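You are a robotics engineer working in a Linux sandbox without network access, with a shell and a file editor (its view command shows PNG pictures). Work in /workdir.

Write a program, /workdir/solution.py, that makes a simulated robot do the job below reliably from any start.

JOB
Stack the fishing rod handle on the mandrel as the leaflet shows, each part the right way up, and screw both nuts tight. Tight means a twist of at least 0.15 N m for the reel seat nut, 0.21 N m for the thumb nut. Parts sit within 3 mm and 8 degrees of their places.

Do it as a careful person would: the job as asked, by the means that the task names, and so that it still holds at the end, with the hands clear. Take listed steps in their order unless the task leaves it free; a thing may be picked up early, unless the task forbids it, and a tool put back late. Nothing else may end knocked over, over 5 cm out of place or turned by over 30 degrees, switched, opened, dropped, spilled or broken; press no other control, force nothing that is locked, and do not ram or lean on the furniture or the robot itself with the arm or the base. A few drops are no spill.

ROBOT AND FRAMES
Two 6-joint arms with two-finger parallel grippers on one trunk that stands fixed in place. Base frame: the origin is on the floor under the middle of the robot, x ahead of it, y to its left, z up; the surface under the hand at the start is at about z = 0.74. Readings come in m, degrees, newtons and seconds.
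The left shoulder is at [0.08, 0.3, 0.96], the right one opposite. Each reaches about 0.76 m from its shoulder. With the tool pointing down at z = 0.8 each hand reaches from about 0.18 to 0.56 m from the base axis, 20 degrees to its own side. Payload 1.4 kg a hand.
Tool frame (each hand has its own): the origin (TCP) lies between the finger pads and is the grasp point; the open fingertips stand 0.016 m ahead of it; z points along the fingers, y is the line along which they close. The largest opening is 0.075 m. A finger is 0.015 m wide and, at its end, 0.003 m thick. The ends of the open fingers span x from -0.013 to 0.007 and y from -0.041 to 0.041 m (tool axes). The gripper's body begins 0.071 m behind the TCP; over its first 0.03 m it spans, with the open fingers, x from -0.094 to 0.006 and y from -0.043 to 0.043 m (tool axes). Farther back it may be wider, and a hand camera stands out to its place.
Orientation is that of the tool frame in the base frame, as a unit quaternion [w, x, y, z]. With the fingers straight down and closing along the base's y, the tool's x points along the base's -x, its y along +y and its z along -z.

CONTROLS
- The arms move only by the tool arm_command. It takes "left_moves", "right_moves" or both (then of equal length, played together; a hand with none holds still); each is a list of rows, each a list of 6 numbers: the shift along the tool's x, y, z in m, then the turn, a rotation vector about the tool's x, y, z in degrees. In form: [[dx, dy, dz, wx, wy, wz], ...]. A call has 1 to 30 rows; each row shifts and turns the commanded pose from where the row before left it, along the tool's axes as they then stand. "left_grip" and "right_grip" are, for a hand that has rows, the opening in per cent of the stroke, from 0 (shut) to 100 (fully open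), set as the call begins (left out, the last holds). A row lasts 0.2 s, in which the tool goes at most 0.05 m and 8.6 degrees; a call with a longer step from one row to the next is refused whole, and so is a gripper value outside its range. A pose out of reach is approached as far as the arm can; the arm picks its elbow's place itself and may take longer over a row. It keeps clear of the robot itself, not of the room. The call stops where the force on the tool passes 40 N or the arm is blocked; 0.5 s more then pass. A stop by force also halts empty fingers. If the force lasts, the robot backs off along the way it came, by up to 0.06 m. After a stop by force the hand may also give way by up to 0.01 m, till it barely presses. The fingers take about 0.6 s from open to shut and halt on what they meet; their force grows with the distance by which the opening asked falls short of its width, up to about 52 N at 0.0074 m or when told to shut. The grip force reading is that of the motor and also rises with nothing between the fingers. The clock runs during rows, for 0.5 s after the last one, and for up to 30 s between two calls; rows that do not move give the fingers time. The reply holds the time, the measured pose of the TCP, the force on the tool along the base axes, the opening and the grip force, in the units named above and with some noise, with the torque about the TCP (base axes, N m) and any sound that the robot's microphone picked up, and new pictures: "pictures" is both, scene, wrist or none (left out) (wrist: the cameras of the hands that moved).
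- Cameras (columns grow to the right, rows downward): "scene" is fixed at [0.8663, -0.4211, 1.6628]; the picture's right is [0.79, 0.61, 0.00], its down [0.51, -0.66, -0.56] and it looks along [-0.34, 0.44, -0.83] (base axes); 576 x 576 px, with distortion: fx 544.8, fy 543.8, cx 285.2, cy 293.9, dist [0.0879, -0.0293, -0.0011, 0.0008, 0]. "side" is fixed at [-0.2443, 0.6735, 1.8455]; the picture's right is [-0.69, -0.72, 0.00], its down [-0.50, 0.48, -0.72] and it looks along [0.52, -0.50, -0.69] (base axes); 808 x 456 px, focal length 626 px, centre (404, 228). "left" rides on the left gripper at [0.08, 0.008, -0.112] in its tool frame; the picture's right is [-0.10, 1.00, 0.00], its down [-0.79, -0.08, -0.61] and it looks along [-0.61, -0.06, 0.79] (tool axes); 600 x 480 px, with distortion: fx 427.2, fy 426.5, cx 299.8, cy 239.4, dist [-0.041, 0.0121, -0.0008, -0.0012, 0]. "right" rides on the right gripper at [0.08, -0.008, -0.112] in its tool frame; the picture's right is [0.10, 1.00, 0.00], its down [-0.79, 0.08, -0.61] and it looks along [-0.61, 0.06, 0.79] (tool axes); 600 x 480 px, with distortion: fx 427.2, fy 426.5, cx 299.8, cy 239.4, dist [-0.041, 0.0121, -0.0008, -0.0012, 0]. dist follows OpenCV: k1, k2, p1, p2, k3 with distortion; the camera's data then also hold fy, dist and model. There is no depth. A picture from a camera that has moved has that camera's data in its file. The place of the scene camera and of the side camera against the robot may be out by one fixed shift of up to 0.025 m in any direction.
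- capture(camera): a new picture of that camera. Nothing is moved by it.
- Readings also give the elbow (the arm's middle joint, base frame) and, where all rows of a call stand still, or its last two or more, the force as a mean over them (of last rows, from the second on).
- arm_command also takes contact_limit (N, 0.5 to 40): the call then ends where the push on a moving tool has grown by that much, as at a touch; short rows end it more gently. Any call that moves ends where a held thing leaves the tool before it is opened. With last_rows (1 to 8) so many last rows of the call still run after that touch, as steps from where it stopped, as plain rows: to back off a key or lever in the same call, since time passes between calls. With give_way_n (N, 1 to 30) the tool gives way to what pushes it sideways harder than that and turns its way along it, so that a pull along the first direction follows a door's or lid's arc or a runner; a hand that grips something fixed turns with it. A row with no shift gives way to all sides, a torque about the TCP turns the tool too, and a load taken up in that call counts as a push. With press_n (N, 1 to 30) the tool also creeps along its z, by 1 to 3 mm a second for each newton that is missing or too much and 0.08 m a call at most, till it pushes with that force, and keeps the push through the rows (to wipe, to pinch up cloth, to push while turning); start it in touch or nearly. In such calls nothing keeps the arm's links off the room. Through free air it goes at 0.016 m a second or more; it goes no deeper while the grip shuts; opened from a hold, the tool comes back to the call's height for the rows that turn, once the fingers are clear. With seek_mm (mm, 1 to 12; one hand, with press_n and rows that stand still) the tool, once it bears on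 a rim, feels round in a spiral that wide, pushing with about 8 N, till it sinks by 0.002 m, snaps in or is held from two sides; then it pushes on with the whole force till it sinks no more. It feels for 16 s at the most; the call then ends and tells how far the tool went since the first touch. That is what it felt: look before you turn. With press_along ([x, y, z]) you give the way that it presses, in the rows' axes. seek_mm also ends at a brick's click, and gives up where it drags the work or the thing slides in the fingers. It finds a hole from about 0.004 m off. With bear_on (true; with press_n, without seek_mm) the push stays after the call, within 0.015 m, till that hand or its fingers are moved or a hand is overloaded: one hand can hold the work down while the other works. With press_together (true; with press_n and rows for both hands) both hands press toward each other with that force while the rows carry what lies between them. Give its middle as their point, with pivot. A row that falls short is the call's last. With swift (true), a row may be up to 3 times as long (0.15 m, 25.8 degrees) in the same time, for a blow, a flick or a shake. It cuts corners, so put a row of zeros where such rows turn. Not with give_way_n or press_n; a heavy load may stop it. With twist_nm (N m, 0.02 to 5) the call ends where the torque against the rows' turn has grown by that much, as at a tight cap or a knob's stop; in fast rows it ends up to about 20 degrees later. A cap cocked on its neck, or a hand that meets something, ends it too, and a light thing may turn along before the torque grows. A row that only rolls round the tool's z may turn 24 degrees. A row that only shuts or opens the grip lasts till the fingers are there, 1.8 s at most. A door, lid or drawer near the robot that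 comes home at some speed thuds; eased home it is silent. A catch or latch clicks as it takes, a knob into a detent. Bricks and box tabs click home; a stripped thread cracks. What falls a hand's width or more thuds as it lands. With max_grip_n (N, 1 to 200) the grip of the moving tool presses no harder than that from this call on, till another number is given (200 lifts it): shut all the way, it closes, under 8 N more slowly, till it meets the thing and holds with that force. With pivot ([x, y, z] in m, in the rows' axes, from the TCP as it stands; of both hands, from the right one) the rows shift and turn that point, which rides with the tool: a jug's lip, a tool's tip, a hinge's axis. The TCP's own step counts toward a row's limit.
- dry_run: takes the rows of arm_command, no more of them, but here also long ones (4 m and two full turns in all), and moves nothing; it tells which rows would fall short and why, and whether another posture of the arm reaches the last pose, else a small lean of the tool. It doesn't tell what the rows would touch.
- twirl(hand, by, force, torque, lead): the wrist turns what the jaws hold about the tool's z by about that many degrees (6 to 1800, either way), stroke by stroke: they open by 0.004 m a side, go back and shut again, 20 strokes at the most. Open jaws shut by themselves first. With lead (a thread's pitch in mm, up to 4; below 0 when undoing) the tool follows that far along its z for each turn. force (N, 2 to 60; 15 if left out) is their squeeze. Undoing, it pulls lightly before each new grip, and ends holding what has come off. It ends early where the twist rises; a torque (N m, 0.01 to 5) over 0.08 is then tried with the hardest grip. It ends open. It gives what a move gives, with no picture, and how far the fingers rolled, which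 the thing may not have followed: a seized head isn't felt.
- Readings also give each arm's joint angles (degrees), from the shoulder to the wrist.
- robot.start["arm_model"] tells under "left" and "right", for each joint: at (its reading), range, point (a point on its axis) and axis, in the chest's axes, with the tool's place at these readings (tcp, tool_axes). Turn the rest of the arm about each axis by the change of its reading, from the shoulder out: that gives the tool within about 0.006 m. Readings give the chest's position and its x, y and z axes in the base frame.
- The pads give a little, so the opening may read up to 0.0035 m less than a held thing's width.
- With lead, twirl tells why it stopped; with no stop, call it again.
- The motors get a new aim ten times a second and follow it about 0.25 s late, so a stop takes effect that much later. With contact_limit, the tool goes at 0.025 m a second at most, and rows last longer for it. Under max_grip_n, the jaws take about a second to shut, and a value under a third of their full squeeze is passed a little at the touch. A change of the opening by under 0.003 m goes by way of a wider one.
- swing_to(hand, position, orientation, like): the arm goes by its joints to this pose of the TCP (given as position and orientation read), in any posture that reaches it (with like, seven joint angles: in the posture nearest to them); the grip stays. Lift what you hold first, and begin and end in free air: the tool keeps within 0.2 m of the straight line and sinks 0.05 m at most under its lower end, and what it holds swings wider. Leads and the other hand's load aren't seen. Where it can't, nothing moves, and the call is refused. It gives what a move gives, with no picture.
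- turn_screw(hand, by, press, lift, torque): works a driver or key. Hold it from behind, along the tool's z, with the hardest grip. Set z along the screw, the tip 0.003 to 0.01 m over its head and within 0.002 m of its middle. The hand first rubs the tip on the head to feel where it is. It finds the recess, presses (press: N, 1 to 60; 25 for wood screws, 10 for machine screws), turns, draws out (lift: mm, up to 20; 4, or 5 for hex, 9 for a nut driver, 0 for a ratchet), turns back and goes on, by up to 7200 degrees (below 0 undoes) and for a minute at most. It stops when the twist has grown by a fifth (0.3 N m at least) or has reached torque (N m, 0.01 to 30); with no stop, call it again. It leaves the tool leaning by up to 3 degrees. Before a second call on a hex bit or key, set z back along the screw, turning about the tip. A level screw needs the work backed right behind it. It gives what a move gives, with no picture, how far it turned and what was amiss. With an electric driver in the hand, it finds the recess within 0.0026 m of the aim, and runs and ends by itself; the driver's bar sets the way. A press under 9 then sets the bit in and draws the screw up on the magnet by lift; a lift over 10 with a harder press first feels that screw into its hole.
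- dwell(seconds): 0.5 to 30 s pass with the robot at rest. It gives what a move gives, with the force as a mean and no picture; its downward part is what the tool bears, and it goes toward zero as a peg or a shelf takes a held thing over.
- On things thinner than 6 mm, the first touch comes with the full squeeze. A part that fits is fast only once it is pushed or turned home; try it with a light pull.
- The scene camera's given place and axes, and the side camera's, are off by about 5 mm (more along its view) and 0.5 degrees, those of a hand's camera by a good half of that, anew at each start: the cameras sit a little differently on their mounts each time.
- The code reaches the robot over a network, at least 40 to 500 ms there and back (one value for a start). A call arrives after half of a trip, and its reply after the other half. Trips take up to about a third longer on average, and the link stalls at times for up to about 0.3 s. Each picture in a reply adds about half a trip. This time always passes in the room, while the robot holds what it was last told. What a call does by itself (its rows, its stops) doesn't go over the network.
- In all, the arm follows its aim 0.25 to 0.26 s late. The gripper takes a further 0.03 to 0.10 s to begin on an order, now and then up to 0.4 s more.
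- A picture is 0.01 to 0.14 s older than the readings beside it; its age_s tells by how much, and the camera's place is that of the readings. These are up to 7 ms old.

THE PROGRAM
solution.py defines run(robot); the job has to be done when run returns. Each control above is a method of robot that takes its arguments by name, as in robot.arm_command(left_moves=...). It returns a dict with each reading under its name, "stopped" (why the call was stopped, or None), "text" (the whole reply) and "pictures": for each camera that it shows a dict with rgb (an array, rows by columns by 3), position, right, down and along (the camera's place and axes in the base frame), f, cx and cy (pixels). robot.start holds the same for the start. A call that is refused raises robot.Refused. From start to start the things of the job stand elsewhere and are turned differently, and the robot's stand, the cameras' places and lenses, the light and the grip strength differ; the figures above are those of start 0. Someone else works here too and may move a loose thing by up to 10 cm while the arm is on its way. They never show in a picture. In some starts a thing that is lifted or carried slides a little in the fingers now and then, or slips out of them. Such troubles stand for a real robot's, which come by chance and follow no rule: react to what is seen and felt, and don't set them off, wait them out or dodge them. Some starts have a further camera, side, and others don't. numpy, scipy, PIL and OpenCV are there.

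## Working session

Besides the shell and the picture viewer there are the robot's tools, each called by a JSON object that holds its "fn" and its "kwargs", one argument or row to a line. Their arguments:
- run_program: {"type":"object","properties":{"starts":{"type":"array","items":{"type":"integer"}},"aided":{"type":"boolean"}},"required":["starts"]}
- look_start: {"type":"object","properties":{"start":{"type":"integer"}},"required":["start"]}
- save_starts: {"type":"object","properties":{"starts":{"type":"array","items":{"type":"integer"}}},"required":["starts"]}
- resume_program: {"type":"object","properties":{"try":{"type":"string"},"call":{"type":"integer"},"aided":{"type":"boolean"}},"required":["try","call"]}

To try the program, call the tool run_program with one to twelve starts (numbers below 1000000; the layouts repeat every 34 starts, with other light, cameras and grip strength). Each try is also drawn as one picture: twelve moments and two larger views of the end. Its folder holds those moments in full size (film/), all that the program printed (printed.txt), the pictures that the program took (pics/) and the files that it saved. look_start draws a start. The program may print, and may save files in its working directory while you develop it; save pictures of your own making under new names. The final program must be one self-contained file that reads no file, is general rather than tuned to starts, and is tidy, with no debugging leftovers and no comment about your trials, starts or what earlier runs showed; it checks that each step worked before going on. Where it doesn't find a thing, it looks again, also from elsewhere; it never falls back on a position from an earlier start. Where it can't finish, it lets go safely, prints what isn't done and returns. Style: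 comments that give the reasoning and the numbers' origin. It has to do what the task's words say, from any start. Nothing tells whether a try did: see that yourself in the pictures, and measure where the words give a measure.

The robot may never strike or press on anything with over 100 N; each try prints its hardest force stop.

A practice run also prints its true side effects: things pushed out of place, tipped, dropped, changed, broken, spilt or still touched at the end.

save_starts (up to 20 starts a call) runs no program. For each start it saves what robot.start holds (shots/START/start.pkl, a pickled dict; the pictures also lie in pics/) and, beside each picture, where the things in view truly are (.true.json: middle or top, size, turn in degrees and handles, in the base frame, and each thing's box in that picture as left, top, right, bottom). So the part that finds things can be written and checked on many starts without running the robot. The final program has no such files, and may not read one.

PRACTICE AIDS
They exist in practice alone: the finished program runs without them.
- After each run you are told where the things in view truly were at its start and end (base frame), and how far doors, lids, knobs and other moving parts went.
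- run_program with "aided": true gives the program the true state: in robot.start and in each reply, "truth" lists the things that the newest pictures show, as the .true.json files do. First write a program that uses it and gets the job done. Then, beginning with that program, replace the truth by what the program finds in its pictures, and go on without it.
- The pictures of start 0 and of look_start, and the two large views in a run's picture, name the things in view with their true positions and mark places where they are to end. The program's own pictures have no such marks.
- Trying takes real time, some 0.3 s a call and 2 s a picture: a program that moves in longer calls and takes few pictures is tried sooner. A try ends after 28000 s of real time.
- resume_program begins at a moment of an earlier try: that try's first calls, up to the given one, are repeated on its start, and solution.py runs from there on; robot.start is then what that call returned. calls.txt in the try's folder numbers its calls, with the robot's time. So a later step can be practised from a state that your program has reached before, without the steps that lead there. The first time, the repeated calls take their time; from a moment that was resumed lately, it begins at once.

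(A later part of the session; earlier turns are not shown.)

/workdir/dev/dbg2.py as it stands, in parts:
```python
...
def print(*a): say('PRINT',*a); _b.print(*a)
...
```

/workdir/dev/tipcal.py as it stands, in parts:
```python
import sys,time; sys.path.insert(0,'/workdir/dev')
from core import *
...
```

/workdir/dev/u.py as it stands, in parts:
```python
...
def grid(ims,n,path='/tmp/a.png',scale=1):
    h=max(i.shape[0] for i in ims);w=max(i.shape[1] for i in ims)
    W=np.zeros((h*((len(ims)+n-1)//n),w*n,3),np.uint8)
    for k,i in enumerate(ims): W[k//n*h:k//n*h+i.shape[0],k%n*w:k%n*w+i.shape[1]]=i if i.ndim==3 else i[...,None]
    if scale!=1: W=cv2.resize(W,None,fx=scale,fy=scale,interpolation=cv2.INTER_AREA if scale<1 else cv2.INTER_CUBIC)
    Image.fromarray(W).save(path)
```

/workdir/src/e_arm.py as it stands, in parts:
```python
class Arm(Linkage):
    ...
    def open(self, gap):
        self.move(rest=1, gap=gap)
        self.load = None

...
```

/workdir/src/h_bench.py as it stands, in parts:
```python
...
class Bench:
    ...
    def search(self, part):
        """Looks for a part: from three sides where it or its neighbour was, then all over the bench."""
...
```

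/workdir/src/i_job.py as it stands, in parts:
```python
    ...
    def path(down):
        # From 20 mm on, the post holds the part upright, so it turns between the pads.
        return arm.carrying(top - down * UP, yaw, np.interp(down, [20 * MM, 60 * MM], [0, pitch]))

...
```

{"fn": "run_program", "kwargs": {
  "starts": [1,2,4,5,6,7,9,10],
  "aided": true
}}

```text
start 1: the program ran to its end; ended at 1021 s after 693 calls; force stops 0; side effects: none; picture: runs/017_start1/film.png
truly, at the start (base frame, m): butt cap middle [0.57, 0.25, 0.758], turned -82.0 degrees; dark burl ring middle [0.641, 0.392, 0.755], turned -82.0 degrees; cork ring middle [0.561, 0.315, 0.762], turned -82.0 degrees; green burl ring middle [0.659, 0.263, 0.755], turned -82.0 degrees; cork ring middle [0.552, 0.379, 0.762], turned -82.0 degrees; red burl ring middle [0.65, 0.327, 0.755], turned -82.0 degrees; trim ring middle [0.434, -0.197, 0.753], turned -90.0 degrees; reel seat middle [0.524, -0.261, 0.793], turned -90.0 degrees; wooden insert middle [0.379, 0.035, 0.759], turned -56.0 degrees; sliding hood middle [0.434, -0.262, 0.755], turned -90.0 degrees; cushion ring middle [0.49, -0.132, 0.759], turned -90.0 degrees; tapered foregrip middle [0.605, 0.321, 0.764], turned -82.0 degrees; winding check middle [0.479, -0.197, 0.753], turned -90.0 degrees; clamp washer middle [0.433, -0.132, 0.758], turned -90.0 degrees; reel seat nut middle [0.527, -0.196, 0.754], turned -90.0 degrees; thumb nut middle [0.495, -0.061, 0.747], turned -79.0 degrees
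truly, at the end (base frame, m): butt cap middle [0.5, 0.06, 0.773], turned -105.0 degrees; dark burl ring middle [0.5, 0.06, 0.788], turned -102.0 degrees; cork ring middle [0.5, 0.06, 0.807], turned -112.0 degrees; green burl ring middle [0.5, 0.06, 0.826], turned -101.0 degrees; cork ring middle [0.5, 0.06, 0.845], turned -122.0 degrees; red burl ring middle [0.5, 0.06, 0.864], turned -44.0 degrees; trim ring middle [0.5, 0.06, 0.874], turned -70.0 degrees; reel seat middle [0.5, 0.06, 0.922], turned 93.0 degrees; wooden insert middle [0.5, 0.06, 0.913], turned 112.0 degrees; sliding hood middle [0.5, 0.06, 0.939], turned 96.0 degrees; cushion ring middle [0.5, 0.06, 0.947], turned 27.0 degrees; tapered foregrip middle [0.605, 0.321, 0.764], turned -82.0 degrees; winding check middle [0.479, -0.197, 0.753], turned -90.0 degrees; clamp washer middle [0.433, -0.132, 0.758], turned -90.0 degrees; reel seat nut middle [0.5, 0.06, 0.955], turned 94.0 degrees; thumb nut middle [0.495, -0.061, 0.747], turned -79.0 degrees
red burl ring: it left the fingers
red burl ring: it left the fingers
red burl ring: it stands elsewhere than planned
cushion ring: it left the fingers
cushion ring: it stands elsewhere than planned
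reel seat nut: it doesn't get tight
Stopped: it doesn't get tight. Not done: reel seat nut, tapered foregrip, winding check, clamp washer, thumb nut.

start 2: the program ran to its end; ended at 1116 s after 549 calls; force stops 0; side effects: none; picture: runs/017_start2/film.png
truly, at the start (base frame, m): butt cap middle [0.558, 0.209, 0.758], turned -75.0 degrees; dark burl ring middle [0.611, 0.358, 0.755], turned -75.0 degrees; cork ring middle [0.541, 0.271, 0.762], turned -75.0 degrees; green burl ring middle [0.645, 0.232, 0.755], turned -75.0 degrees; cork ring middle [0.524, 0.334, 0.762], turned -75.0 degrees; red burl ring middle [0.628, 0.295, 0.755], turned -75.0 degrees; trim ring middle [0.418, -0.204, 0.753], turned -81.0 degrees; reel seat middle [0.517, -0.254, 0.793], turned -81.0 degrees; wooden insert middle [0.383, 0.166, 0.759], turned -117.0 degrees; sliding hood middle [0.429, -0.268, 0.755], turned -81.0 degrees; cushion ring middle [0.464, -0.131, 0.759], turned -81.0 degrees; tapered foregrip middle [0.585, 0.283, 0.764], turned -75.0 degrees; winding check middle [0.463, -0.197, 0.753], turned -81.0 degrees; clamp washer middle [0.408, -0.14, 0.758], turned -81.0 degrees; reel seat nut middle [0.51, -0.189, 0.754], turned -81.0 degrees; thumb nut middle [0.345, 0.035, 0.747], turned -122.0 degrees
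truly, at the end (base frame, m): butt cap middle [0.5, 0.06, 0.773], turned -83.0 degrees; dark burl ring middle [0.5, 0.06, 0.788], turned -86.0 degrees; cork ring middle [0.5, 0.06, 0.807], turned -96.0 degrees; green burl ring middle [0.5, 0.06, 0.826], turned -93.0 degrees; cork ring middle [0.5, 0.06, 0.845], turned -93.0 degrees; red burl ring middle [0.499, 0.06, 0.864], turned -99.0 degrees; trim ring middle [0.5, 0.06, 0.874], turned -34.0 degrees; reel seat middle [0.5, 0.06, 0.922], turned -52.0 degrees; wooden insert middle [0.5, 0.06, 0.913], turned -124.0 degrees; sliding hood middle [0.5, 0.06, 0.939], turned -33.0 degrees; cushion ring middle [0.5, 0.059, 0.947], turned -52.0 degrees; tapered foregrip middle [0.585, 0.283, 0.764], turned -75.0 degrees; winding check middle [0.463, -0.197, 0.753], turned -81.0 degrees; clamp washer middle [0.408, -0.14, 0.758], turned -81.0 degrees; reel seat nut middle [0.5, 0.06, 0.963], turned -57.0 degrees; thumb nut middle [0.345, 0.035, 0.747], turned -122.0 degrees
reel seat nut: the seat's collar can't be held
Stopped: the seat's collar can't be held. Not done: reel seat nut, tapered foregrip, winding check, clamp washer, thumb nut.

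start 4: the program ran to its end; ended at 534 s after 371 calls; force stops 0; side effects: none; picture: runs/017_start4/film.png
truly, at the start (base frame, m): butt cap middle [0.371, 0.242, 0.758], turned -66.0 degrees; dark burl ring middle [0.4, 0.397, 0.755], turned -66.0 degrees; cork ring middle [0.345, 0.301, 0.762], turned -66.0 degrees; green burl ring middle [0.453, 0.278, 0.755], turned -66.0 degrees; cork ring middle [0.318, 0.36, 0.762], turned -66.0 degrees; red burl ring middle [0.427, 0.337, 0.755], turned -66.0 degrees; trim ring middle [0.425, -0.203, 0.753], turned -94.0 degrees; reel seat middle [0.51, -0.274, 0.793], turned -94.0 degrees; wooden insert middle [0.39, 0.042, 0.759], turned -81.0 degrees; sliding hood middle [0.42, -0.268, 0.755], turned -94.0 degrees; cushion ring middle [0.486, -0.142, 0.759], turned -94.0 degrees; tapered foregrip middle [0.386, 0.319, 0.764], turned -66.0 degrees; winding check middle [0.47, -0.206, 0.753], turned -94.0 degrees; clamp washer middle [0.429, -0.138, 0.758], turned -94.0 degrees; reel seat nut middle [0.518, -0.209, 0.754], turned -94.0 degrees; thumb nut middle [0.403, -0.003, 0.747], turned -91.0 degrees
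truly, at the end (base frame, m): butt cap middle [0.5, 0.06, 0.773], turned -98.0 degrees; dark burl ring middle [0.5, 0.06, 0.788], turned -103.0 degrees; cork ring middle [0.5, 0.06, 0.807], turned -111.0 degrees; green burl ring middle [0.5, 0.06, 0.826], turned -92.0 degrees; cork ring middle [0.318, 0.362, 0.762], turned -60.0 degrees; red burl ring middle [0.427, 0.337, 0.755], turned -66.0 degrees; trim ring middle [0.425, -0.203, 0.753], turned -94.0 degrees; reel seat middle [0.51, -0.274, 0.793], turned -94.0 degrees; wooden insert middle [0.39, 0.042, 0.759], turned -81.0 degrees; sliding hood middle [0.42, -0.268, 0.755], turned -94.0 degrees; cushion ring middle [0.486, -0.142, 0.759], turned -94.0 degrees; tapered foregrip middle [0.386, 0.319, 0.764], turned -66.0 degrees; winding check middle [0.47, -0.206, 0.753], turned -94.0 degrees; clamp washer middle [0.429, -0.138, 0.758], turned -94.0 degrees; reel seat nut middle [0.518, -0.209, 0.754], turned -94.0 degrees; thumb nut middle [0.403, -0.003, 0.747], turned -91.0 degrees
cork ring: the fingers don't get down round it
cork ring: the fingers don't get down round it
cork ring: the fingers don't get down round it
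cork ring: it doesn't go on
cork ring: the fingers don't get down round it
cork ring: the fingers don't get down round it
Stopped: five attempts failed. Not done: cork ring, red burl ring, trim ring, reel seat, wooden insert, sliding hood, cushion ring, reel seat nut, tapered foregrip, winding check, clamp washer, thumb nut.

start 5: the program ran to its end; ended at 1130 s after 750 calls; force stops 0; side effects: none; picture: runs/017_start5/film.png
truly, at the start (base frame, m): butt cap middle [0.438, 0.244, 0.758], turned -98.0 degrees; dark burl ring middle [0.545, 0.36, 0.755], turned -98.0 degrees; cork ring middle [0.447, 0.308, 0.762], turned -98.0 degrees; green burl ring middle [0.527, 0.231, 0.755], turned -98.0 degrees; cork ring middle [0.456, 0.372, 0.762], turned -98.0 degrees; red burl ring middle [0.536, 0.296, 0.755], turned -98.0 degrees; trim ring middle [0.468, -0.2, 0.753], turned -77.0 degrees; reel seat middle [0.571, -0.243, 0.793], turned -77.0 degrees; wooden insert middle [0.382, 0.06, 0.759], turned -69.0 degrees; sliding hood middle [0.483, -0.263, 0.755], turned -77.0 degrees; cushion ring middle [0.509, -0.124, 0.759], turned -77.0 degrees; tapered foregrip middle [0.491, 0.302, 0.764], turned -98.0 degrees; winding check middle [0.512, -0.19, 0.753], turned -77.0 degrees; clamp washer middle [0.453, -0.137, 0.758], turned -77.0 degrees; reel seat nut middle [0.559, -0.179, 0.754], turned -77.0 degrees; thumb nut middle [0.581, 0.027, 0.747], turned -78.0 degrees
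truly, at the end (base frame, m): butt cap middle [0.5, 0.06, 0.773], turned -118.0 degrees; dark burl ring middle [0.5, 0.06, 0.788], turned -100.0 degrees; cork ring middle [0.5, 0.06, 0.807], turned -131.0 degrees; green burl ring middle [0.5, 0.06, 0.826], turned -126.0 degrees; cork ring middle [0.5, 0.06, 0.845], turned -161.0 degrees; red burl ring middle [0.5, 0.06, 0.864], turned -100.0 degrees; trim ring middle [0.5, 0.06, 0.874], turned -53.0 degrees; reel seat middle [0.499, 0.06, 0.922], turned -60.0 degrees; wooden insert middle [0.5, 0.06, 0.913], turned -75.0 degrees; sliding hood middle [0.5, 0.06, 0.939], turned -51.0 degrees; cushion ring middle [0.5, 0.06, 0.947], turned -54.0 degrees; tapered foregrip middle [0.491, 0.302, 0.764], turned -98.0 degrees; winding check middle [0.512, -0.19, 0.753], turned -77.0 degrees; clamp washer middle [0.453, -0.137, 0.758], turned -77.0 degrees; reel seat nut middle [0.499, 0.06, 0.963], turned -68.0 degrees; thumb nut middle [0.581, 0.027, 0.747], turned -78.0 degrees
dark burl ring: it isn't where it was
cork ring: it doesn't go on
cork ring: it left the fingers
cork ring: it stands elsewhere than planned
red burl ring: it doesn't go on
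reel seat nut: the seat's collar can't be held
Stopped: the seat's collar can't be held. Not done: reel seat nut, tapered foregrip, winding check, clamp washer, thumb nut.

start 6: the program ran to its end; ended at 850 s after 549 calls; force stops 0; side effects: none; picture: runs/017_start6/film.png
truly, at the start (base frame, m): butt cap middle [0.408, 0.272, 0.758], turned -110.0 degrees; dark burl ring middle [0.537, 0.363, 0.755], turned -110.0 degrees; cork ring middle [0.43, 0.333, 0.762], turned -110.0 degrees; green burl ring middle [0.493, 0.241, 0.755], turned -110.0 degrees; cork ring middle [0.453, 0.394, 0.762], turned -110.0 degrees; red burl ring middle [0.515, 0.302, 0.755], turned -110.0 degrees; trim ring middle [0.467, -0.211, 0.753], turned -70.0 degrees; reel seat middle [0.574, -0.242, 0.793], turned -70.0 degrees; wooden insert middle [0.351, 0.04, 0.759], turned -52.0 degrees; sliding hood middle [0.489, -0.272, 0.755], turned -70.0 degrees; cushion ring middle [0.499, -0.13, 0.759], turned -70.0 degrees; tapered foregrip middle [0.473, 0.317, 0.764], turned -110.0 degrees; winding check middle [0.51, -0.196, 0.753], turned -70.0 degrees; clamp washer middle [0.445, -0.149, 0.758], turned -70.0 degrees; reel seat nut middle [0.555, -0.179, 0.754], turned -70.0 degrees; thumb nut middle [0.582, 0.019, 0.747], turned -78.0 degrees
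truly, at the end (base frame, m): butt cap middle [0.5, 0.06, 0.773], turned -144.0 degrees; dark burl ring middle [0.5, 0.06, 0.788], turned -140.0 degrees; cork ring middle [0.5, 0.06, 0.845], turned -141.0 degrees; green burl ring middle [0.5, 0.06, 0.826], turned -136.0 degrees; cork ring middle [0.5, 0.06, 0.807], turned -137.0 degrees; red burl ring middle [0.5, 0.06, 0.864], turned -137.0 degrees; trim ring middle [0.5, 0.06, 0.874], turned -42.0 degrees; reel seat middle [0.5, 0.06, 0.922], turned -27.0 degrees; wooden insert middle [0.5, 0.059, 0.913], turned -27.0 degrees; sliding hood middle [0.5, 0.059, 0.939], turned -32.0 degrees; cushion ring middle [0.5, 0.059, 0.947], turned -49.0 degrees; tapered foregrip middle [0.473, 0.317, 0.764], turned -110.0 degrees; winding check middle [0.51, -0.195, 0.753], turned -70.0 degrees; clamp washer middle [0.445, -0.149, 0.758], turned -70.0 degrees; reel seat nut middle [0.5, 0.06, 0.963], turned -44.0 degrees; thumb nut middle [0.582, 0.019, 0.747], turned -78.0 degrees
reel seat nut: the seat's collar can't be held
Stopped: the seat's collar can't be held. Not done: reel seat nut, tapered foregrip, winding check, clamp washer, thumb nut.

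start 7: the program ran to its end; ended at 1110 s after 750 calls; force stops 0; side effects: none; picture: runs/017_start7/film.png
truly, at the start (base frame, m): butt cap middle [0.463, 0.295, 0.758], turned -113.0 degrees; dark burl ring middle [0.596, 0.379, 0.755], turned -113.0 degrees; cork ring middle [0.488, 0.355, 0.762], turned -113.0 degrees; green burl ring middle [0.545, 0.26, 0.755], turned -113.0 degrees; cork ring middle [0.514, 0.415, 0.762], turned -113.0 degrees; red burl ring middle [0.571, 0.32, 0.755], turned -113.0 degrees; trim ring middle [0.429, -0.212, 0.753], turned -102.0 degrees; reel seat middle [0.503, -0.295, 0.793], turned -102.0 degrees; wooden insert middle [0.352, 0.081, 0.759], turned -124.0 degrees; sliding hood middle [0.415, -0.276, 0.755], turned -102.0 degrees; cushion ring middle [0.499, -0.161, 0.759], turned -102.0 degrees; tapered foregrip middle [0.529, 0.337, 0.764], turned -113.0 degrees; winding check middle [0.473, -0.222, 0.753], turned -102.0 degrees; clamp washer middle [0.443, -0.149, 0.758], turned -102.0 degrees; reel seat nut middle [0.52, -0.232, 0.754], turned -102.0 degrees; thumb nut middle [0.402, -0.011, 0.747], turned -109.0 degrees
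truly, at the end (base frame, m): butt cap middle [0.5, 0.06, 0.773], turned -139.0 degrees; dark burl ring middle [0.5, 0.06, 0.788], turned -147.0 degrees; cork ring middle [0.5, 0.06, 0.807], turned -148.0 degrees; green burl ring middle [0.501, 0.06, 0.826], turned -138.0 degrees; cork ring middle [0.5, 0.06, 0.845], turned -158.0 degrees; red burl ring middle [0.501, 0.06, 0.864], turned -139.0 degrees; trim ring middle [0.5, 0.06, 0.874], turned -77.0 degrees; reel seat middle [0.5, 0.06, 0.922], turned -79.0 degrees; wooden insert middle [0.5, 0.061, 0.913], turned -124.0 degrees; sliding hood middle [0.5, 0.06, 0.939], turned -83.0 degrees; cushion ring middle [0.5, 0.06, 0.947], turned -48.0 degrees; tapered foregrip middle [0.5, 0.06, 0.981], turned -140.0 degrees; winding check middle [0.5, 0.06, 1.001], turned -73.0 degrees; clamp washer middle [0.443, -0.149, 0.758], turned -102.0 degrees; reel seat nut middle [0.5, 0.06, 0.955], turned -90.0 degrees; thumb nut middle [0.402, -0.011, 0.747], turned -109.0 degrees
cushion ring: it doesn't go on
winding check: it left the fingers
Stopped: no winding check stands upright in sight. Not done: winding check, clamp washer, thumb nut.

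start 9: the program ran to its end; ended at 1288 s after 688 calls; force stops 0; side effects: none; picture: runs/017_start9/film.png
truly, at the start (base frame, m): butt cap middle [0.518, 0.284, 0.758], turned -113.0 degrees; dark burl ring middle [0.651, 0.369, 0.755], turned -113.0 degrees; cork ring middle [0.543, 0.344, 0.762], turned -113.0 degrees; green burl ring middle [0.601, 0.249, 0.755], turned -113.0 degrees; cork ring middle [0.568, 0.404, 0.762], turned -113.0 degrees; red burl ring middle [0.626, 0.309, 0.755], turned -113.0 degrees; trim ring middle [0.396, -0.206, 0.753], turned -74.0 degrees; reel seat middle [0.501, -0.243, 0.793], turned -74.0 degrees; wooden insert middle [0.495, 0.177, 0.759], turned -94.0 degrees; sliding hood middle [0.414, -0.268, 0.755], turned -74.0 degrees; cushion ring middle [0.433, -0.127, 0.759], turned -74.0 degrees; tapered foregrip middle [0.585, 0.326, 0.764], turned -113.0 degrees; winding check middle [0.439, -0.193, 0.753], turned -74.0 degrees; clamp washer middle [0.378, -0.143, 0.758], turned -74.0 degrees; reel seat nut middle [0.485, -0.18, 0.754], turned -74.0 degrees; thumb nut middle [0.371, 0.056, 0.747], turned -78.0 degrees
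truly, at the end (base frame, m): butt cap middle [0.5, 0.06, 0.773], turned -148.0 degrees; dark burl ring middle [0.5, 0.06, 0.788], turned -146.0 degrees; cork ring middle [0.5, 0.06, 0.845], turned -139.0 degrees; green burl ring middle [0.5, 0.06, 0.826], turned -137.0 degrees; cork ring middle [0.5, 0.06, 0.807], turned -137.0 degrees; red burl ring middle [0.5, 0.06, 0.864], turned -138.0 degrees; trim ring middle [0.5, 0.06, 0.874], turned -51.0 degrees; reel seat middle [0.5, 0.06, 0.922], turned -38.0 degrees; wooden insert middle [0.5, 0.06, 0.913], turned -106.0 degrees; sliding hood middle [0.499, 0.059, 0.939], turned -40.0 degrees; cushion ring middle [0.5, 0.06, 0.947], turned -52.0 degrees; tapered foregrip middle [0.585, 0.326, 0.764], turned -113.0 degrees; winding check middle [0.439, -0.193, 0.753], turned -74.0 degrees; clamp washer middle [0.378, -0.143, 0.758], turned -74.0 degrees; reel seat nut middle [0.5, 0.06, 0.955], turned -63.0 degrees; thumb nut middle [0.371, 0.056, 0.747], turned -78.0 degrees
reel seat nut: it is fast before its seat
Stopped: it is fast before its seat. Not done: reel seat nut, tapered foregrip, winding check, clamp washer, thumb nut.

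start 10: the program ran to its end; ended at 846 s after 531 calls; force stops 0; side effects: none; picture: runs/017_start10/film.png
truly, at the start (base frame, m): butt cap middle [0.534, 0.216, 0.758], turned -86.0 degrees; dark burl ring middle [0.615, 0.352, 0.755], turned -86.0 degrees; cork ring middle [0.53, 0.281, 0.762], turned -86.0 degrees; green burl ring middle [0.623, 0.222, 0.755], turned -86.0 degrees; cork ring middle [0.526, 0.346, 0.762], turned -86.0 degrees; red burl ring middle [0.619, 0.287, 0.755], turned -86.0 degrees; trim ring middle [0.419, -0.213, 0.753], turned -68.0 degrees; reel seat middle [0.526, -0.239, 0.793], turned -68.0 degrees; wooden insert middle [0.429, 0.186, 0.759], turned -66.0 degrees; sliding hood middle [0.443, -0.273, 0.755], turned -68.0 degrees; cushion ring middle [0.447, -0.131, 0.759], turned -68.0 degrees; tapered foregrip middle [0.575, 0.284, 0.764], turned -86.0 degrees; winding check middle [0.46, -0.196, 0.753], turned -68.0 degrees; clamp washer middle [0.394, -0.152, 0.758], turned -68.0 degrees; reel seat nut middle [0.505, -0.178, 0.754], turned -68.0 degrees; thumb nut middle [0.343, 0.019, 0.747], turned -55.0 degrees
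truly, at the end (base frame, m): butt cap middle [0.5, 0.06, 0.773], turned -101.0 degrees; dark burl ring middle [0.5, 0.06, 0.788], turned -101.0 degrees; cork ring middle [0.5, 0.06, 0.807], turned -111.0 degrees; green burl ring middle [0.5, 0.06, 0.826], turned -101.0 degrees; cork ring middle [0.5, 0.06, 0.845], turned -121.0 degrees; red burl ring middle [0.5, 0.06, 0.864], turned -100.0 degrees; trim ring middle [0.5, 0.06, 0.874], turned -41.0 degrees; reel seat middle [0.5, 0.06, 0.922], turned -44.0 degrees; wooden insert middle [0.5, 0.059, 0.913], turned -87.0 degrees; sliding hood middle [0.499, 0.06, 0.939], turned -43.0 degrees; cushion ring middle [0.499, 0.06, 0.947], turned -52.0 degrees; tapered foregrip middle [0.575, 0.284, 0.764], turned -86.0 degrees; winding check middle [0.46, -0.196, 0.753], turned -68.0 degrees; clamp washer middle [0.394, -0.152, 0.758], turned -68.0 degrees; reel seat nut middle [0.5, 0.06, 0.963], turned -34.0 degrees; thumb nut middle [0.343, 0.019, 0.747], turned -55.0 degrees
reel seat nut: the seat's collar can't be held
Stopped: the seat's collar can't be held. Not done: reel seat nut, tapered foregrip, winding check, clamp washer, thumb nut.
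```

```bash
cd /workdir; cat /tmp/fakeall | grep -v '\[\] {}'; ls runs | tail -8
```

```text
2 t 764 cpu 47 calls 567 [] {('rod', 'butt cap'): 4.0}
5 t 773 cpu 193 calls 581 [] {('block', 'thumb nut'): 2.6}
6 t 773 cpu 51 calls 581 [] {('block', 'thumb nut'): 3.1}
7 t 779 cpu 53 calls 581 [] {('rod', 'butt cap'): 3.9}
12 t 763 cpu 41 calls 566 [] {('rod', 'butt cap'): 4.0}
15 t 790 cpu 46 calls 585 [] {('wooden insert', 'butt cap'): 3.5, ('rod', 'butt cap'): 3.5, ('block', 'wooden insert'): -1.4, ('rod', 'wooden insert'): 2.1}
17 t 772 cpu 39 calls 581 [] {('rod', 'butt cap'): 4.0}
18 t 763 cpu 39 calls 567 [] {('rod', 'butt cap'): 3.6}
19 t 757 cpu 39 calls 566 [] {('rod', 'butt cap'): 3.9}
20 t 778 cpu 48 calls 581 [] {('block', 'wooden insert'): -0.4}
21 t 764 cpu 49 calls 566 [] {('rod', 'butt cap'): 4.0}
23 t 777 cpu 45 calls 582 [] {('rod', 'butt cap'): 3.7}
24 t 773 cpu 45 calls 582 [] {('rod', 'butt cap'): 3.6}
25 t 774 cpu 46 calls 581 [] {('rod', 'butt cap'): 3.8}
28 t 766 cpu 46 calls 566 [] {('rod', 'butt cap'): 4.0}
29 t 777 cpu 47 calls 581 [] {('rod', 'butt cap'): 4.0}
017_start1
017_start10
017_start2
017_start4
017_start5
017_start6
017_start7
017_start9
```

```bash
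cd /workdir/runs && for s in 1 2 5 6 7 9 10; do echo "-- $s: $(grep 'holder gap' 017_start$s/out.txt | awk '{print $3}' | tr '\n' ' ') $(grep -E '^missing' 017_start$s/out.txt) $(grep '#' 017_start$s/out.txt | tail -1 | awk '{print $3}')"; done; for s in 1 7 9; do echo "== $s"; grep -E '^(nut|stroke|tighten)' 017_start$s/out.txt | sed 's/stopped in row \([0-9]*\).*/STOP\1/; s/None//; s/  */ /g' | awk '/^nut/{printf "\n"} {printf "%s | ", $0}' | sed 's/tighten //g' | cut -c1-210 | (if [ $s = 1 ]; then sed -n '2,4p;15,24p'; else sed -n '2,4p;12,30p'; fi); done
```

```text
-- 1: 0.0232  missing ['red burl ring'] t1021/2885
-- 2: 0.0212 0.0218 0.0  missing ['red burl ring'] t1115/2087
-- 5: 0.022 0.0217 0.0217  missing [] t1130/2134
-- 6: 0.0212 0.0216 0.0264  missing [] t850/1867
-- 7: 0.0228  missing [] t1110/2989
-- 9: 0.0228  missing [] t1288/2343
-- 10: 0.0226 0.0226 0.0226  missing ['red burl ring'] t846/1710
== 1
nut 0.75 [ 2.9 -0.6 0.7] 9.0 [([0.5, 0.059, 0.963], -90.0, 0)] | stroke 84 0.05  | 
nut 0.67 [2.6 0.4 0.2] 8.7 [([0.5, 0.06, 0.962], -173.0, 0)] | stroke 84 0.08  | 
nut 0.73 [ 2.7 -2.2 0.1] 8.2 [([0.5, 0.06, 0.962], 103.0, 0)] | stroke 84 0.07  | 
nut 0.73 [ 2.6 -1. -0. ] 1.5 [([0.5, 0.06, 0.955], -66.0, 0)] | 2 0.03 | 4 0.1 | 6 0.16 | 8 0.15 | 10 0.15 | 12 0.06 | 14 0.12 | 16 0.22 | 18 0.14 | 20 0.0 | 22 -0.01 | 24 0.02 | 26 -0.01 | 28 0.01 | 30 0.0 | 3
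nut 0.79 [ 3.3 -2.5 0. ] 1.5 [([0.5, 0.06, 0.955], -104.0, 0)] | stroke 83 0.04  | 
nut 0.75 [ 3.4 -1.1 0.5] 0.9 [([0.5, 0.06, 0.955], 180.0, 0)] | stroke 83 0.04  | 
nut 0.72 [ 3.1 -4. 0.8] 0.5 [([0.5, 0.059, 0.955], 98.0, 0)] | stroke 83 0.04  | 
nut 0.73 [ 3.2 -3.4 1.7] 0.3 [([0.5, 0.06, 0.955], 17.0, 0)] | stroke 83 0.06  | 
nut 0.74 [ 3.7 -1.6 1.1] 0.5 [([0.5, 0.059, 0.955], -65.0, 0)] | stroke 83 0.06  | 
nut 0.73 [ 2.3 -2.1 0.9] 0.4 [([0.5, 0.06, 0.955], -141.0, 0)] | stroke 83 0.06  | 
nut 0.75 [ 2.6 -3.8 1.4] 0.3 [([0.5, 0.059, 0.955], 136.0, 0)] | stroke 83 0.06  | 
nut 0.74 [ 3.3 -2.2 1.4] 0.4 [([0.5, 0.059, 0.956], 53.0, 0)] | stroke 83 0.03  | 
nut 0.74 [ 3.1 -1.9 2.3] 0.4 [([0.5, 0.059, 0.956], -27.0, 0)] | stroke 83 0.02  | 
== 7
nut 0.32 [-1.8 0.4 -2.7] 9.0 [([0.5, 0.06, 0.963], -98.0, 0)] | stroke 84 0.06  | 
nut 0.8 [-1.5 -0.5 -0.3] 8.4 [([0.5, 0.06, 0.962], 179.0, 0)] | stroke 84 0.02  | 
nut 0.22 [4.3 1.9 2.6] 7.6 [([0.5, 0.06, 0.962], 94.0, 0)] | stroke 84 0.05  | 
nut 0.81 [-0.5 0.5 -0.2] 2.9 [([0.5, 0.06, 0.957], 145.0, 1)] | stroke 84 0.05  | 
nut 0.82 [-0.6 -0. 0.1] 2.2 [([0.5, 0.06, 0.956], 61.0, 1)] | stroke 84 0.06  | 
nut 0.84 [-0.7 -5. 0.7] 1.6 [([0.5, 0.06, 0.955], -23.0, 1)] | stroke 55 -0.06 STOP9 | 
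nut 0.84 [-0.3 -2.2 0.1] 1.5 [([0.5, 0.06, 0.955], -69.0, 1)] | 2 0.05 | 4 0.05 | 6 0.0 | 8 0.06 | 10 0.12 | 12 0.08 | 14 0.24 | 16 0.3 | 18 0.36 | 20 0.37 | 22 0.37 | 24 0.33 | 26 0.37 | 28 0.41 | 
== 9
nut 0.57 [ 2.2 -0.8 2.5] 9.0 [([0.5, 0.06, 0.963], -79.0, 1)] | stroke 84 0.08  | 
nut 0.51 [ 0.1 -0.9 0.1] 9.6 [([0.5, 0.06, 0.963], -165.0, 0)] | stroke 84 0.08  | 
nut 0.6 [ 1.6 -0.2 0.6] 9.1 [([0.5, 0.06, 0.962], 117.0, 0)] | stroke 84 0.03  | 
nut 0.7 [1.7 0. 0.1] 5.0 [([0.5, 0.06, 0.957], 166.0, 0)] | stroke 84 0.06  | 
nut 0.64 [ 1.7 -3.2 -0.8] 4.4 [([0.5, 0.06, 0.957], 82.0, 0)] | stroke 84 0.03  | 
nut 0.7 [ 2.1 -3.6 0.4] 3.3 [([0.5, 0.06, 0.956], -1.0, 0)] | stroke 52 -0.01 STOP9 | 
nut 0.68 [ 2.1 -2.4 0.3] 3.1 [([0.5, 0.06, 0.956], -53.0, 0)] | 2 0.25 | 4 0.13 | 6 0.25 | 8 0.29 | 10 0.14 | 12 0.22 | 14 0.25 | 16 0.54 | 
```

```bash
cd /workdir && cat > dev/cr.py <<'E'
import sys,re; sys.path.insert(0,'/workdir/dev')
from u import *
def load(p):
    f=open(p,'rb'); L=[]
    while True:
        try: L.append(pickle.load(f))
        except EOFError: return L
if __name__=='__main__':
    ims=[]
    for spec in sys.argv[2:]:
        d,tag,part,*r=spec.split(':')
        for p in sorted(glob.glob(f'/workdir/runs/{d.replace("_","_start")}/crops.pkl' if '/' not in d else d+'/crops.pkl')):
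            L=[x for x in load(p) if re.search(tag,x[1]) and re.search(part,x[2])]
            if r and '-' in r[0][1:]: a,b=map(int,r[0].split('-')); L=[x for x in L if a<=x[0]<=b]
            elif r: L=L[::int(r[0])]
            ims+=[x[3] for x in L]
    print(len(ims)); grid(ims[:80],int(sys.argv[1]))
E
python3 dev/cr.py 10 017_9:nut:.:2 017_1:nut:.:4 017_7:nut:.:2
```

```text
21
```

View /tmp/a.png

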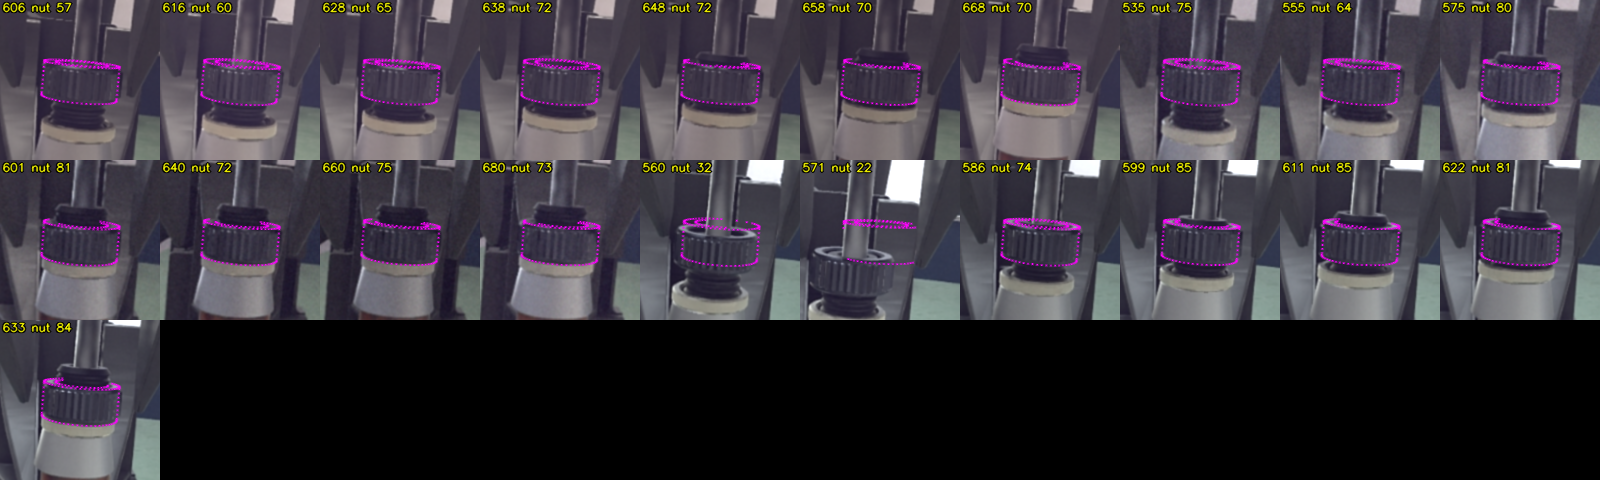

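```bash
cd /workdir && python3 - <<'E'
import sys; sys.path.insert(0,'dev')
from cr import *
np.set_printoptions(precision=1)
def dump(s,a,b,step=1):
    L=load(f'runs/017_start{s}/log.pkl')
    for i in range(a,b,step):
        n,kw,r=L[i]
        if n=='capture': print(i,'cap',r['pictures'][kw['camera']].get('age_s'),np.array(r['pictures'][kw['camera']]['position'])*1e3,[(t['name'][-4:],t['yaw']) for t in r['truth'] if t['name'] in('reel seat','reel seat nut','wooden insert','trim ring')]); continue
        print(i,round(r['time_s']),[k[0]+str(len(v)) for k,v in kw.items() if 'moves' in k],*[f"{np.array(r[k+'_position'])*1e3} T{r[k+'_torque'][2]} g{r[k+'_finger_gap']*1e3:.1f}/{r[k+'_finger_force']:.0f}" for k in('left','right')],[l for l in r['text'].split('\n') if 'heard' in l])
dump(1,527,536); dump(1,598,628,2); print(); dump(7,556,574); print(); dump(9,666,680,2)
E
grep -E "^(home|NOT)" runs/017_start*/out.txt | grep -E "seat|insert|hood|cush" | sed 's/runs.017_start//; s/.out.txt:home//' | grep -v nut | tr '\n' ';' | sed 's/  */ /g'
```

```text
527 763 ['r4'] [430.6 146.2 977.3] T-0.03 g74.8/0 [492.9  56.3 979.5] T0.02 g24.0/20 []
528 764 ['r1'] [430.6 146.2 977.3] T0.01 g74.8/0 [493.   56.7 977.5] T-0.01 g24.0/22 []
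529 766 ['l7'] [481.7 129.8 902.5] T0.05 g49.7/0 [492.9  56.7 977.6] T-0.01 g24.0/21 []
530 767 ['l5'] [493.2  74.4 892.3] T-0.03 g49.7/0 [492.9  56.7 977.6] T-0.01 g24.0/21 []
531 768 ['l1'] [493.6  74.  892.9] T0.0 g23.2/56 [492.9  56.8 977.7] T0.01 g24.0/21 []
532 770 ['r4'] [493.6  74.  892.9] T0.01 g23.2/56 [492.3  59.8 976.1] T0.04 g24.0/21 []
533 770 ['r1'] [493.6  73.9 893. ] T-0.01 g23.2/55 [488.1  56.8 970.3] T-0.04 g35.1/0 []
534 774 ['r12'] [493.7  73.9 893.1] T0.01 g23.2/56 [498.   51.9 977.6] T-0.01 g35.1/0 []
535 cap 0.051 [513.4 -84.3 985.5] [('ring', -67.0), ('seat', -56.0), ('sert', -41.0), (' nut', -90.0)]
598 877 ['r12'] [493.1  74.6 893.3] T-0.03 g21.9/56 [489.3  61.  969.4] T0.06 g24.6/22 []
600 881 ['r12'] [493.1  74.6 893.2] T-0.01 g21.9/56 [497.2  50.4 970.5] T-0.04 g35.4/0 []
602 883 ['r1'] [493.1  74.7 893.2] T0.04 g21.9/56 [497.4  51.1 970.9] T0.0 g23.8/22 []
604 886 ['r1'] [492.9  75.6 893.5] T-0.02 g21.6/56 [492.   55.3 971.5] T0.01 g35.6/0 []
606 cap 0.045 [513.  -85.3 979.1] [('ring', -67.0), ('seat', -61.0), ('sert', -43.0), (' nut', -66.0)]
608 891 ['r1'] [492.9  75.6 893.6] T-0.01 g21.6/57 [497.4  51.6 971.1] T0.03 g24.3/56 []
610 892 ['r1'] [492.8  75.7 893.5] T-0.13 g21.6/56 [496.3  52.6 971.1] T0.16 g24.3/56 []
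612 894 ['r1'] [492.9  75.9 893.5] T-0.11 g21.6/56 [495.7  52.7 971.5] T0.15 g24.3/56 []
614 895 ['r1'] [492.8  76.1 893.2] T-0.12 g21.1/57 [494.9  53.5 971.4] T0.12 g24.3/56 []
616 897 ['r1'] [492.9  76.7 893.1] T-0.13 g20.8/56 [494.1  53.7 971.7] T0.14 g24.3/56 []
618 898 ['r1'] [493.6  84.2 891.2] T0.01 g0.0/42 [494.8  52.9 971.4] T-0.01 g24.3/56 []
620 900 ['r1'] [494.6  84.4 891.3] T-0.06 g0.0/42 [493.8  53.5 971.8] T-0.01 g24.3/56 []
622 901 ['r1'] [495.2  84.4 891.3] T0.0 g0.0/42 [493.4  53.9 971.7] T0.0 g24.3/56 []
624 903 ['r1'] [495.6  84.3 891.6] T-0.03 g0.0/41 [492.8  54.5 971.8] T0.01 g24.3/56 []
626 904 ['r1'] [496.3  84.3 891.4] T-0.01 g0.0/42 [492.8  54.7 971.6] T0.0 g24.3/56 []

556 799 ['l1'] [487.8  76.8 893.1] T-0.03 g22.8/53 [492.6  52.4 972.6] T0.01 g23.6/25 []
557 800 ['r4'] [487.8  76.9 893. ] T-0.05 g22.8/53 [490.4  57.9 972.1] T0.02 g23.6/25 []
558 801 ['r1'] [487.9  76.8 893. ] T0.0 g22.8/53 [487.3  54.5 967.3] T-0.01 g35.5/0 []
559 804 ['r12'] [487.9  76.8 893.1] T0.03 g22.8/53 [498.8  49.1 972.2] T-0.03 g35.5/0 []
560 cap 0.044 [513.1 -87.5 985.3] [('ring', -76.0), ('seat', -73.0), ('sert', -117.0), (' nut', -98.0)]
561 806 ['r1'] [488.   76.8 893.1] T-0.03 g22.8/53 [499.   49.8 971.5] T0.0 g24.5/26 []
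562 809 ['r12'] [488.   76.8 893.1] T0.0 g22.8/53 [493.1  58.5 970.9] T0.06 g24.5/26 []
563 810 ['r1'] [488.   76.9 893.1] T0.0 g22.8/53 [491.2  56.9 969. ] T0.01 g35.4/0 []
564 813 ['r12'] [488.1  76.8 893.1] T0.02 g22.8/53 [498.8  50.7 972.8] T-0.02 g35.4/0 []
565 cap 0.045 [512.5 -86.3 984.9] [('ring', -76.0), ('seat', -73.0), ('sert', -117.0), (' nut', 179.0)]
566 814 ['r1'] [488.1  76.8 893.1] T0.01 g22.8/52 [499.8  50.6 971. ] T-0.03 g35.4/0 []
567 815 ['r1'] [488.   76.8 893.1] T0.0 g22.8/53 [499.1  50.5 970.5] T-0.02 g24.5/26 []
568 818 ['r12'] [488.   76.8 893.1] T-0.02 g22.8/53 [493.8  58.8 969.7] T0.02 g24.5/25 []
569 820 ['r1'] [488.   76.8 893.1] T0.0 g22.8/53 [492.7  58.5 969. ] T-0.01 g35.4/0 []
570 822 ['r12'] [488.1  76.8 893.1] T0.0 g22.8/53 [498.   49.5 968. ] T-0.03 g35.4/0 []
571 cap 0.032 [513.2 -86.6 982.6] [('ring', -76.0), ('seat', -73.0), ('sert', -117.0), (' nut', 94.0)]
572 824 ['r1'] [488.1  76.8 893.1] T0.03 g22.8/54 [499.2  50.1 967.7] T-0.02 g35.4/0 []
573 824 ['r1'] [488.1  76.8 893.1] T0.0 g22.8/52 [499.8  49.3 971. ] T-0.01 g35.4/0 []

666 1251 ['r1'] [480.3  82.  897.9] T0.0 g22.8/55 [485.8  66.7 978.5] T0.02 g35.4/0 []
668 cap 0.127 [509.7 -79.6 983.5] [('ring', -51.0), ('seat', -38.0), ('sert', -105.0), (' nut', -1.0)]
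670 1260 ['r12'] [480.6  82.2 897.9] T0.04 g22.8/55 [491.4  62.  977.5] T-0.01 g24.6/21 []
672 1263 ['r7'] [480.6  82.3 897.8] T-0.01 g22.8/56 [495.5  56.3 972. ] T0.01 g35.7/0 []
674 1265 ['r1'] [480.6  82.3 897.7] T0.07 g22.8/55 [498.8  57.6 972.9] T-0.07 g23.7/55 []
676 1268 ['r1'] [480.6  82.3 897.4] T-0.08 g22.8/55 [496.9  58.2 973.7] T0.13 g23.7/55 []
678 1270 ['r1'] [480.7  82.3 897.5] T-0.26 g22.8/55 [495.9  58.8 974.5] T0.29 g23.4/55 []
1 reel seat 0.89 [2.7 2.9 0.4] 0.13;1 wooden insert 0.86 [-0.5 -1.1 1.6] 0.11;1 sliding hood 0.68 [4.5 1.5 0.6] 0.78;1 cushion ring 0.83 [-1.2 -1.3 1.8] 0.15;10 reel seat 0.91 [-0.2 1.8 0.6] 0.06;10 wooden insert 0.8 [-1. 0.3 1.1] 0.11;10 sliding hood 0.75 [0.4 1.8 2. ] 0.58;10 cushion ring 0.75 [0. 1.3 1.9] 0.06;2 reel seat 0.88 [0.3 1.7 0.6] 0.26;2 wooden insert 0.83 [ 0.5 -0.3 1.6] 0.16;2 sliding hood 0.79 [0. 2.2 2. ] 0.44;2 cushion ring 0.74 [1.5 0. 1.7] 0.05;5 reel seat 0.88 [2.8 1.4 1.3] 0.11;5 wooden insert 0.84 [0.5 0.1 2.4] 0.25;5 sliding hood 0.75 [2.3 1. 2.4] 0.37;5 cushion ring 0.83 [-0.5 -1.5 2.8] 0.06;6 reel seat 0.89 [1.3 0.4 0.9] 0.1;6 wooden insert 0.86 [0.1 0.8 2.6] 0.14;6 sliding hood 0.79 [ 2.1 -0.6 2.4] 0.69;6 cushion ring 0.68 [ 1.9 -1.2 2.2] 0.16;7 reel seat 0.93 [1.3 3.4 0.2] 0.04;7 wooden insert 0.84 [-2.1 0.1 2.6] 0.32;7 sliding hood 0.87 [1.2 3.2 1. ] 0.66;7 cushion ring 0.85 [-0.6 -1.5 0.8] 0.12;9 reel seat 0.9 [3.1 4.6 0.5] 0.13;9 wooden insert 0.84 [-0.2 -0.3 1.4] 0.22;9 sliding hood 0.85 [1.2 0.6 1.6] 0.4;9 cushion ring 0.8 [ 0.3 -1.9 1.7] 0.12;
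```

```bash
cd /workdir && python3 - <<'E'
import sys; sys.path.insert(0,'dev')
from cr import *
np.set_printoptions(precision=1)
def dump(s,k,a,b,step=1):
    L=load(f'runs/017_start{s}/log.pkl')
    for i in range(a,b,step):
        n,kw,r=L[i]
        if n=='capture': p=r['pictures'][kw['camera']]; print(i,'cap',p.get('age_s'),np.array(p['position'])*1e3,np.degrees(p['along']),np.degrees(p['right'])); continue
        print(i,r['time_s'],[k[0]+str(len(v)) for k,v in kw.items() if 'moves' in k],np.array(r[k+'_position'])*1e3,r[k+'_joint angles'],r[k+'_contact_force'])
dump(7,'right',564,574)
E
grep -n -B14 "PRINT cork ring: the fingers don't" runs/017_start4/out.txt | cut -c1-120 | cut -d- -f2- | head -48
```

```text
564 812.9 ['r12'] [498.8  50.7 972.8] [29.6, 57.6, 0.0, 27.8, 68.3, 47.1, -51.0] [2.7, 1.5, 0.0]
565 cap 0.045 [512.5 -86.3 984.9] [-5.7 56.9 -3.3] [-57.   -5.8  -1.9]
566 813.9 ['r1'] [499.8  50.6 971. ] [29.5, 58.2, 0.0, 26.9, 68.6, 47.1, -51.0] [-3.5, -1.1, -1.3]
567 815.3 ['r1'] [499.1  50.5 970.5] [29.4, 60.0, 0.0, 23.6, 70.9, 46.5, -51.2] [-1.9, -0.1, 0.7]
568 818.5 ['r12'] [493.8  58.8 969.7] [45.2, 36.4, 0.0, 69.0, 31.1, 116.3, 27.5] [0.5, -1.0, 0.1]
569 819.5 ['r1'] [492.7  58.5 969. ] [45.4, 36.4, 0.0, 69.0, 31.4, 116.5, 27.4] [0.1, -0.7, -0.3]
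570 822.5 ['r12'] [498.   49.5 968. ] [29.5, 60.3, 0.0, 23.3, 71.5, 46.7, -51.3] [-0.4, 0.5, -0.5]
571 cap 0.032 [513.2 -86.6 982.6] [-5.9 56.9 -3.5] [-57.  -6.  -1.]
572 823.5 ['r1'] [499.2  50.1 967.7] [29.5, 59.1, 0.0, 25.9, 69.5, 46.8, -51.2] [0.7, 0.8, 0.3]
573 824.2 ['r1'] [499.8  49.3 971. ] [29.3, 58.7, 0.0, 26.0, 69.4, 46.7, -51.3] [-0.7, -1.2, 0.5]
  #128 arm t203/625 L3 [307.3 299.  826.6] F[ 0.3 -0.4  0.4] Tz0.01 g44.0/0 left hand out of reach, approached as fa
  #129 arm t203/626 L3 [307.3 299.  826.6] F[-0.3 -0.4 -0.1] Tz-0.01 g44.0/0 left hand out of reach, approached as f
  #130 cap t0/627 left
sight 0.96 0.2 [ 0.6  0.5 -0.3]
foot [343.6 300.7 748.8] [ 0.1 -1.1 -0.2]
  #131 arm t204/628 L2 [307.2 299.  826.5] F[ 0.  -0.3  0.9] Tz0.0 g44.0/0 left hand out of reach, approached as far
  #132 arm t205/629 L4 [307.2 299.  826.5] F[-0.4  0.6  0.6] Tz0.01 g44.0/0 left hand out of reach, approached as fa
  #133 arm t206/630 L4 [307.2 299.  826.5] F[-0.1  0.3 -0.1] Tz-0.03 g44.0/0 left hand out of reach, approached as f
  #134 arm t207/631 L4 [307.2 299.  826.5] F[-0.1 -0.1 -0.2] Tz-0.03 g44.0/0 left hand out of reach, approached as f
  #135 arm t207/631 L1 [307.1 299.  826.4] F[-0.4  0.7  1.1] Tz0.02 g44.0/0 left hand out of reach, approached as fa
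  #136 arm t208/632 L4 [307.1 299.  826.4] F[0.2 0.1 0.7] Tz0.02 g44.0/0 left hand out of reach, approached as far a
  #137 arm t209/632 L4 [307.1 299.  826.4] F[-0.3 -0.3 -0.8] Tz0.02 g44.0/0 left hand out of reach, approached as fa
  #138 arm t210/633 L4 [307.1 299.  826.4] F[0.  0.3 0. ] Tz0.02 g44.0/0 left hand out of reach, approached as far a
  #139 arm t212/634 L8 [310.  299.1 931.6] F[-0.1 -0.3 -0.9] Tz-0.06 g44.0/0
201:PRINT cork ring: the fingers don't get down round it
-
  #233 arm t348/811 L3 [288.6 341.5 826.5] F[-1.1 -0.1  1.2] Tz-0.02 g43.6/0 left hand out of reach, approached as f
  #234 arm t349/811 L3 [288.5 341.5 826.5] F[0.  0.9 0.3] Tz0.0 g43.6/0 left hand out of reach, approached as far as
  #235 cap t0/812 left
sight 0.96 0.24 [ 0.7 -0.5 -0.3]
foot [317.6 359.1 749.1] [ 0.2 -2.4  0.1]
  #236 arm t350/813 L2 [288.4 341.3 825.6] F[0.3 0.5 1. ] Tz0.01 g43.6/0 left hand out of reach, approached as far a
  #237 arm t351/814 L4 [288.4 341.3 825.6] F[0.1 0.7 0.5] Tz-0.02 g43.6/0 left hand out of reach, approached as far 
  #238 arm t351/815 L4 [288.3 341.3 825.5] F[ 0.1 -0.2 -0.2] Tz-0.02 g43.6/0 left hand out of reach, approached as f
  #239 arm t352/815 L4 [288.3 341.3 825.5] F[-0.3  0.6  0.6] Tz-0.01 g43.6/0 left hand out of reach, approached as f
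  #240 arm t353/816 L1 [288.3 341.3 825.5] F[-0.2  0.6  0.2] Tz0.02 g43.6/0 left hand out of reach, approached as fa
  #241 arm t354/817 L4 [288.3 341.3 825.5] F[0.3 0.1 0.3] Tz0.0 g43.6/0 left hand out of reach, approached as far as
  #242 arm t354/817 L4 [288.3 341.3 825.5] F[0.4 0.7 1.4] Tz-0.01 g43.6/0 left hand out of reach, approached as far 
  #243 arm t355/818 L4 [288.3 341.3 825.5] F[-1.2  1.1  1. ] Tz-0.05 g43.6/0 left hand out of reach, approached as f
  #244 arm t357/819 L7 [290.4 343.  926.6] F[ 0.4  0.  -0.5] Tz-0.01 g43.6/0
365:PRINT cork ring: the fingers don't get down round it
-
  #249 arm t363/826 L4 [289.  361.3 834.4] F[0.5 0.6 0.2] Tz0.01 g43.6/0 left hand out of reach, approached as far a
  #250 arm t364/827 L4 [289.  361.2 834.4] F[-0.1  0.1  0.8] Tz-0.01 g43.6/0 left hand out of reach, approached as f
  #251 cap t0/828 left
sight 0.96 0.08 [ 0.7  0.4 -0.5]
foot [316.6 361.3 749.1] [-0.9  2.3 -0. ]
  #252 arm t365/829 L2 [289.  361.2 834.4] F[-0.3  0.2  0.4] Tz0.01 g43.6/0 left hand out of reach, approached as fa
  #253 arm t366/830 L4 [289.  361.2 834.4] F[-0.1  0.  -0.2] Tz0.02 g43.6/0 left hand out of reach, approached as fa
  #254 arm t366/830 L4 [289.  361.2 834.3] F[0.2 0.7 1. ] Tz0.0 g43.6/0 left hand out of reach, approached as far as
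  #255 arm t367/831 L4 [289.  361.2 834.3] F[ 0.9 -0.6 -0.2] Tz-0.01 g43.6/0 left hand out of reach, approached as f
  #256 arm t368/832 L1 [288.9 361.2 834.3] F[-0.2  0.2 -0.5] Tz-0.03 g43.6/0 left hand out of reach, approached as f
  #257 arm t369/833 L5 [288.9 361.2 834.3] F[ 0.   0.5 -0.4] Tz-0.03 g43.6/0 left hand out of reach, approached as f
  #258 arm t369/833 L5 [288.9 361.2 834.3] F[-0.1  0.1  0.9] Tz0.01 g43.6/0 left hand out of reach, approached as fa
  #259 arm t370/834 L5 [288.9 361.2 834.3] F[-0.1  0.3  0.1] Tz0.0 g43.6/0 left hand out of reach, approached as far
  #260 arm t372/835 L8 [296.3 365.8 948.6] F[-0.1  0.2 -0.5] Tz0.01 g43.6/0
388:PRINT cork ring: the fingers don't get down round it
-
```

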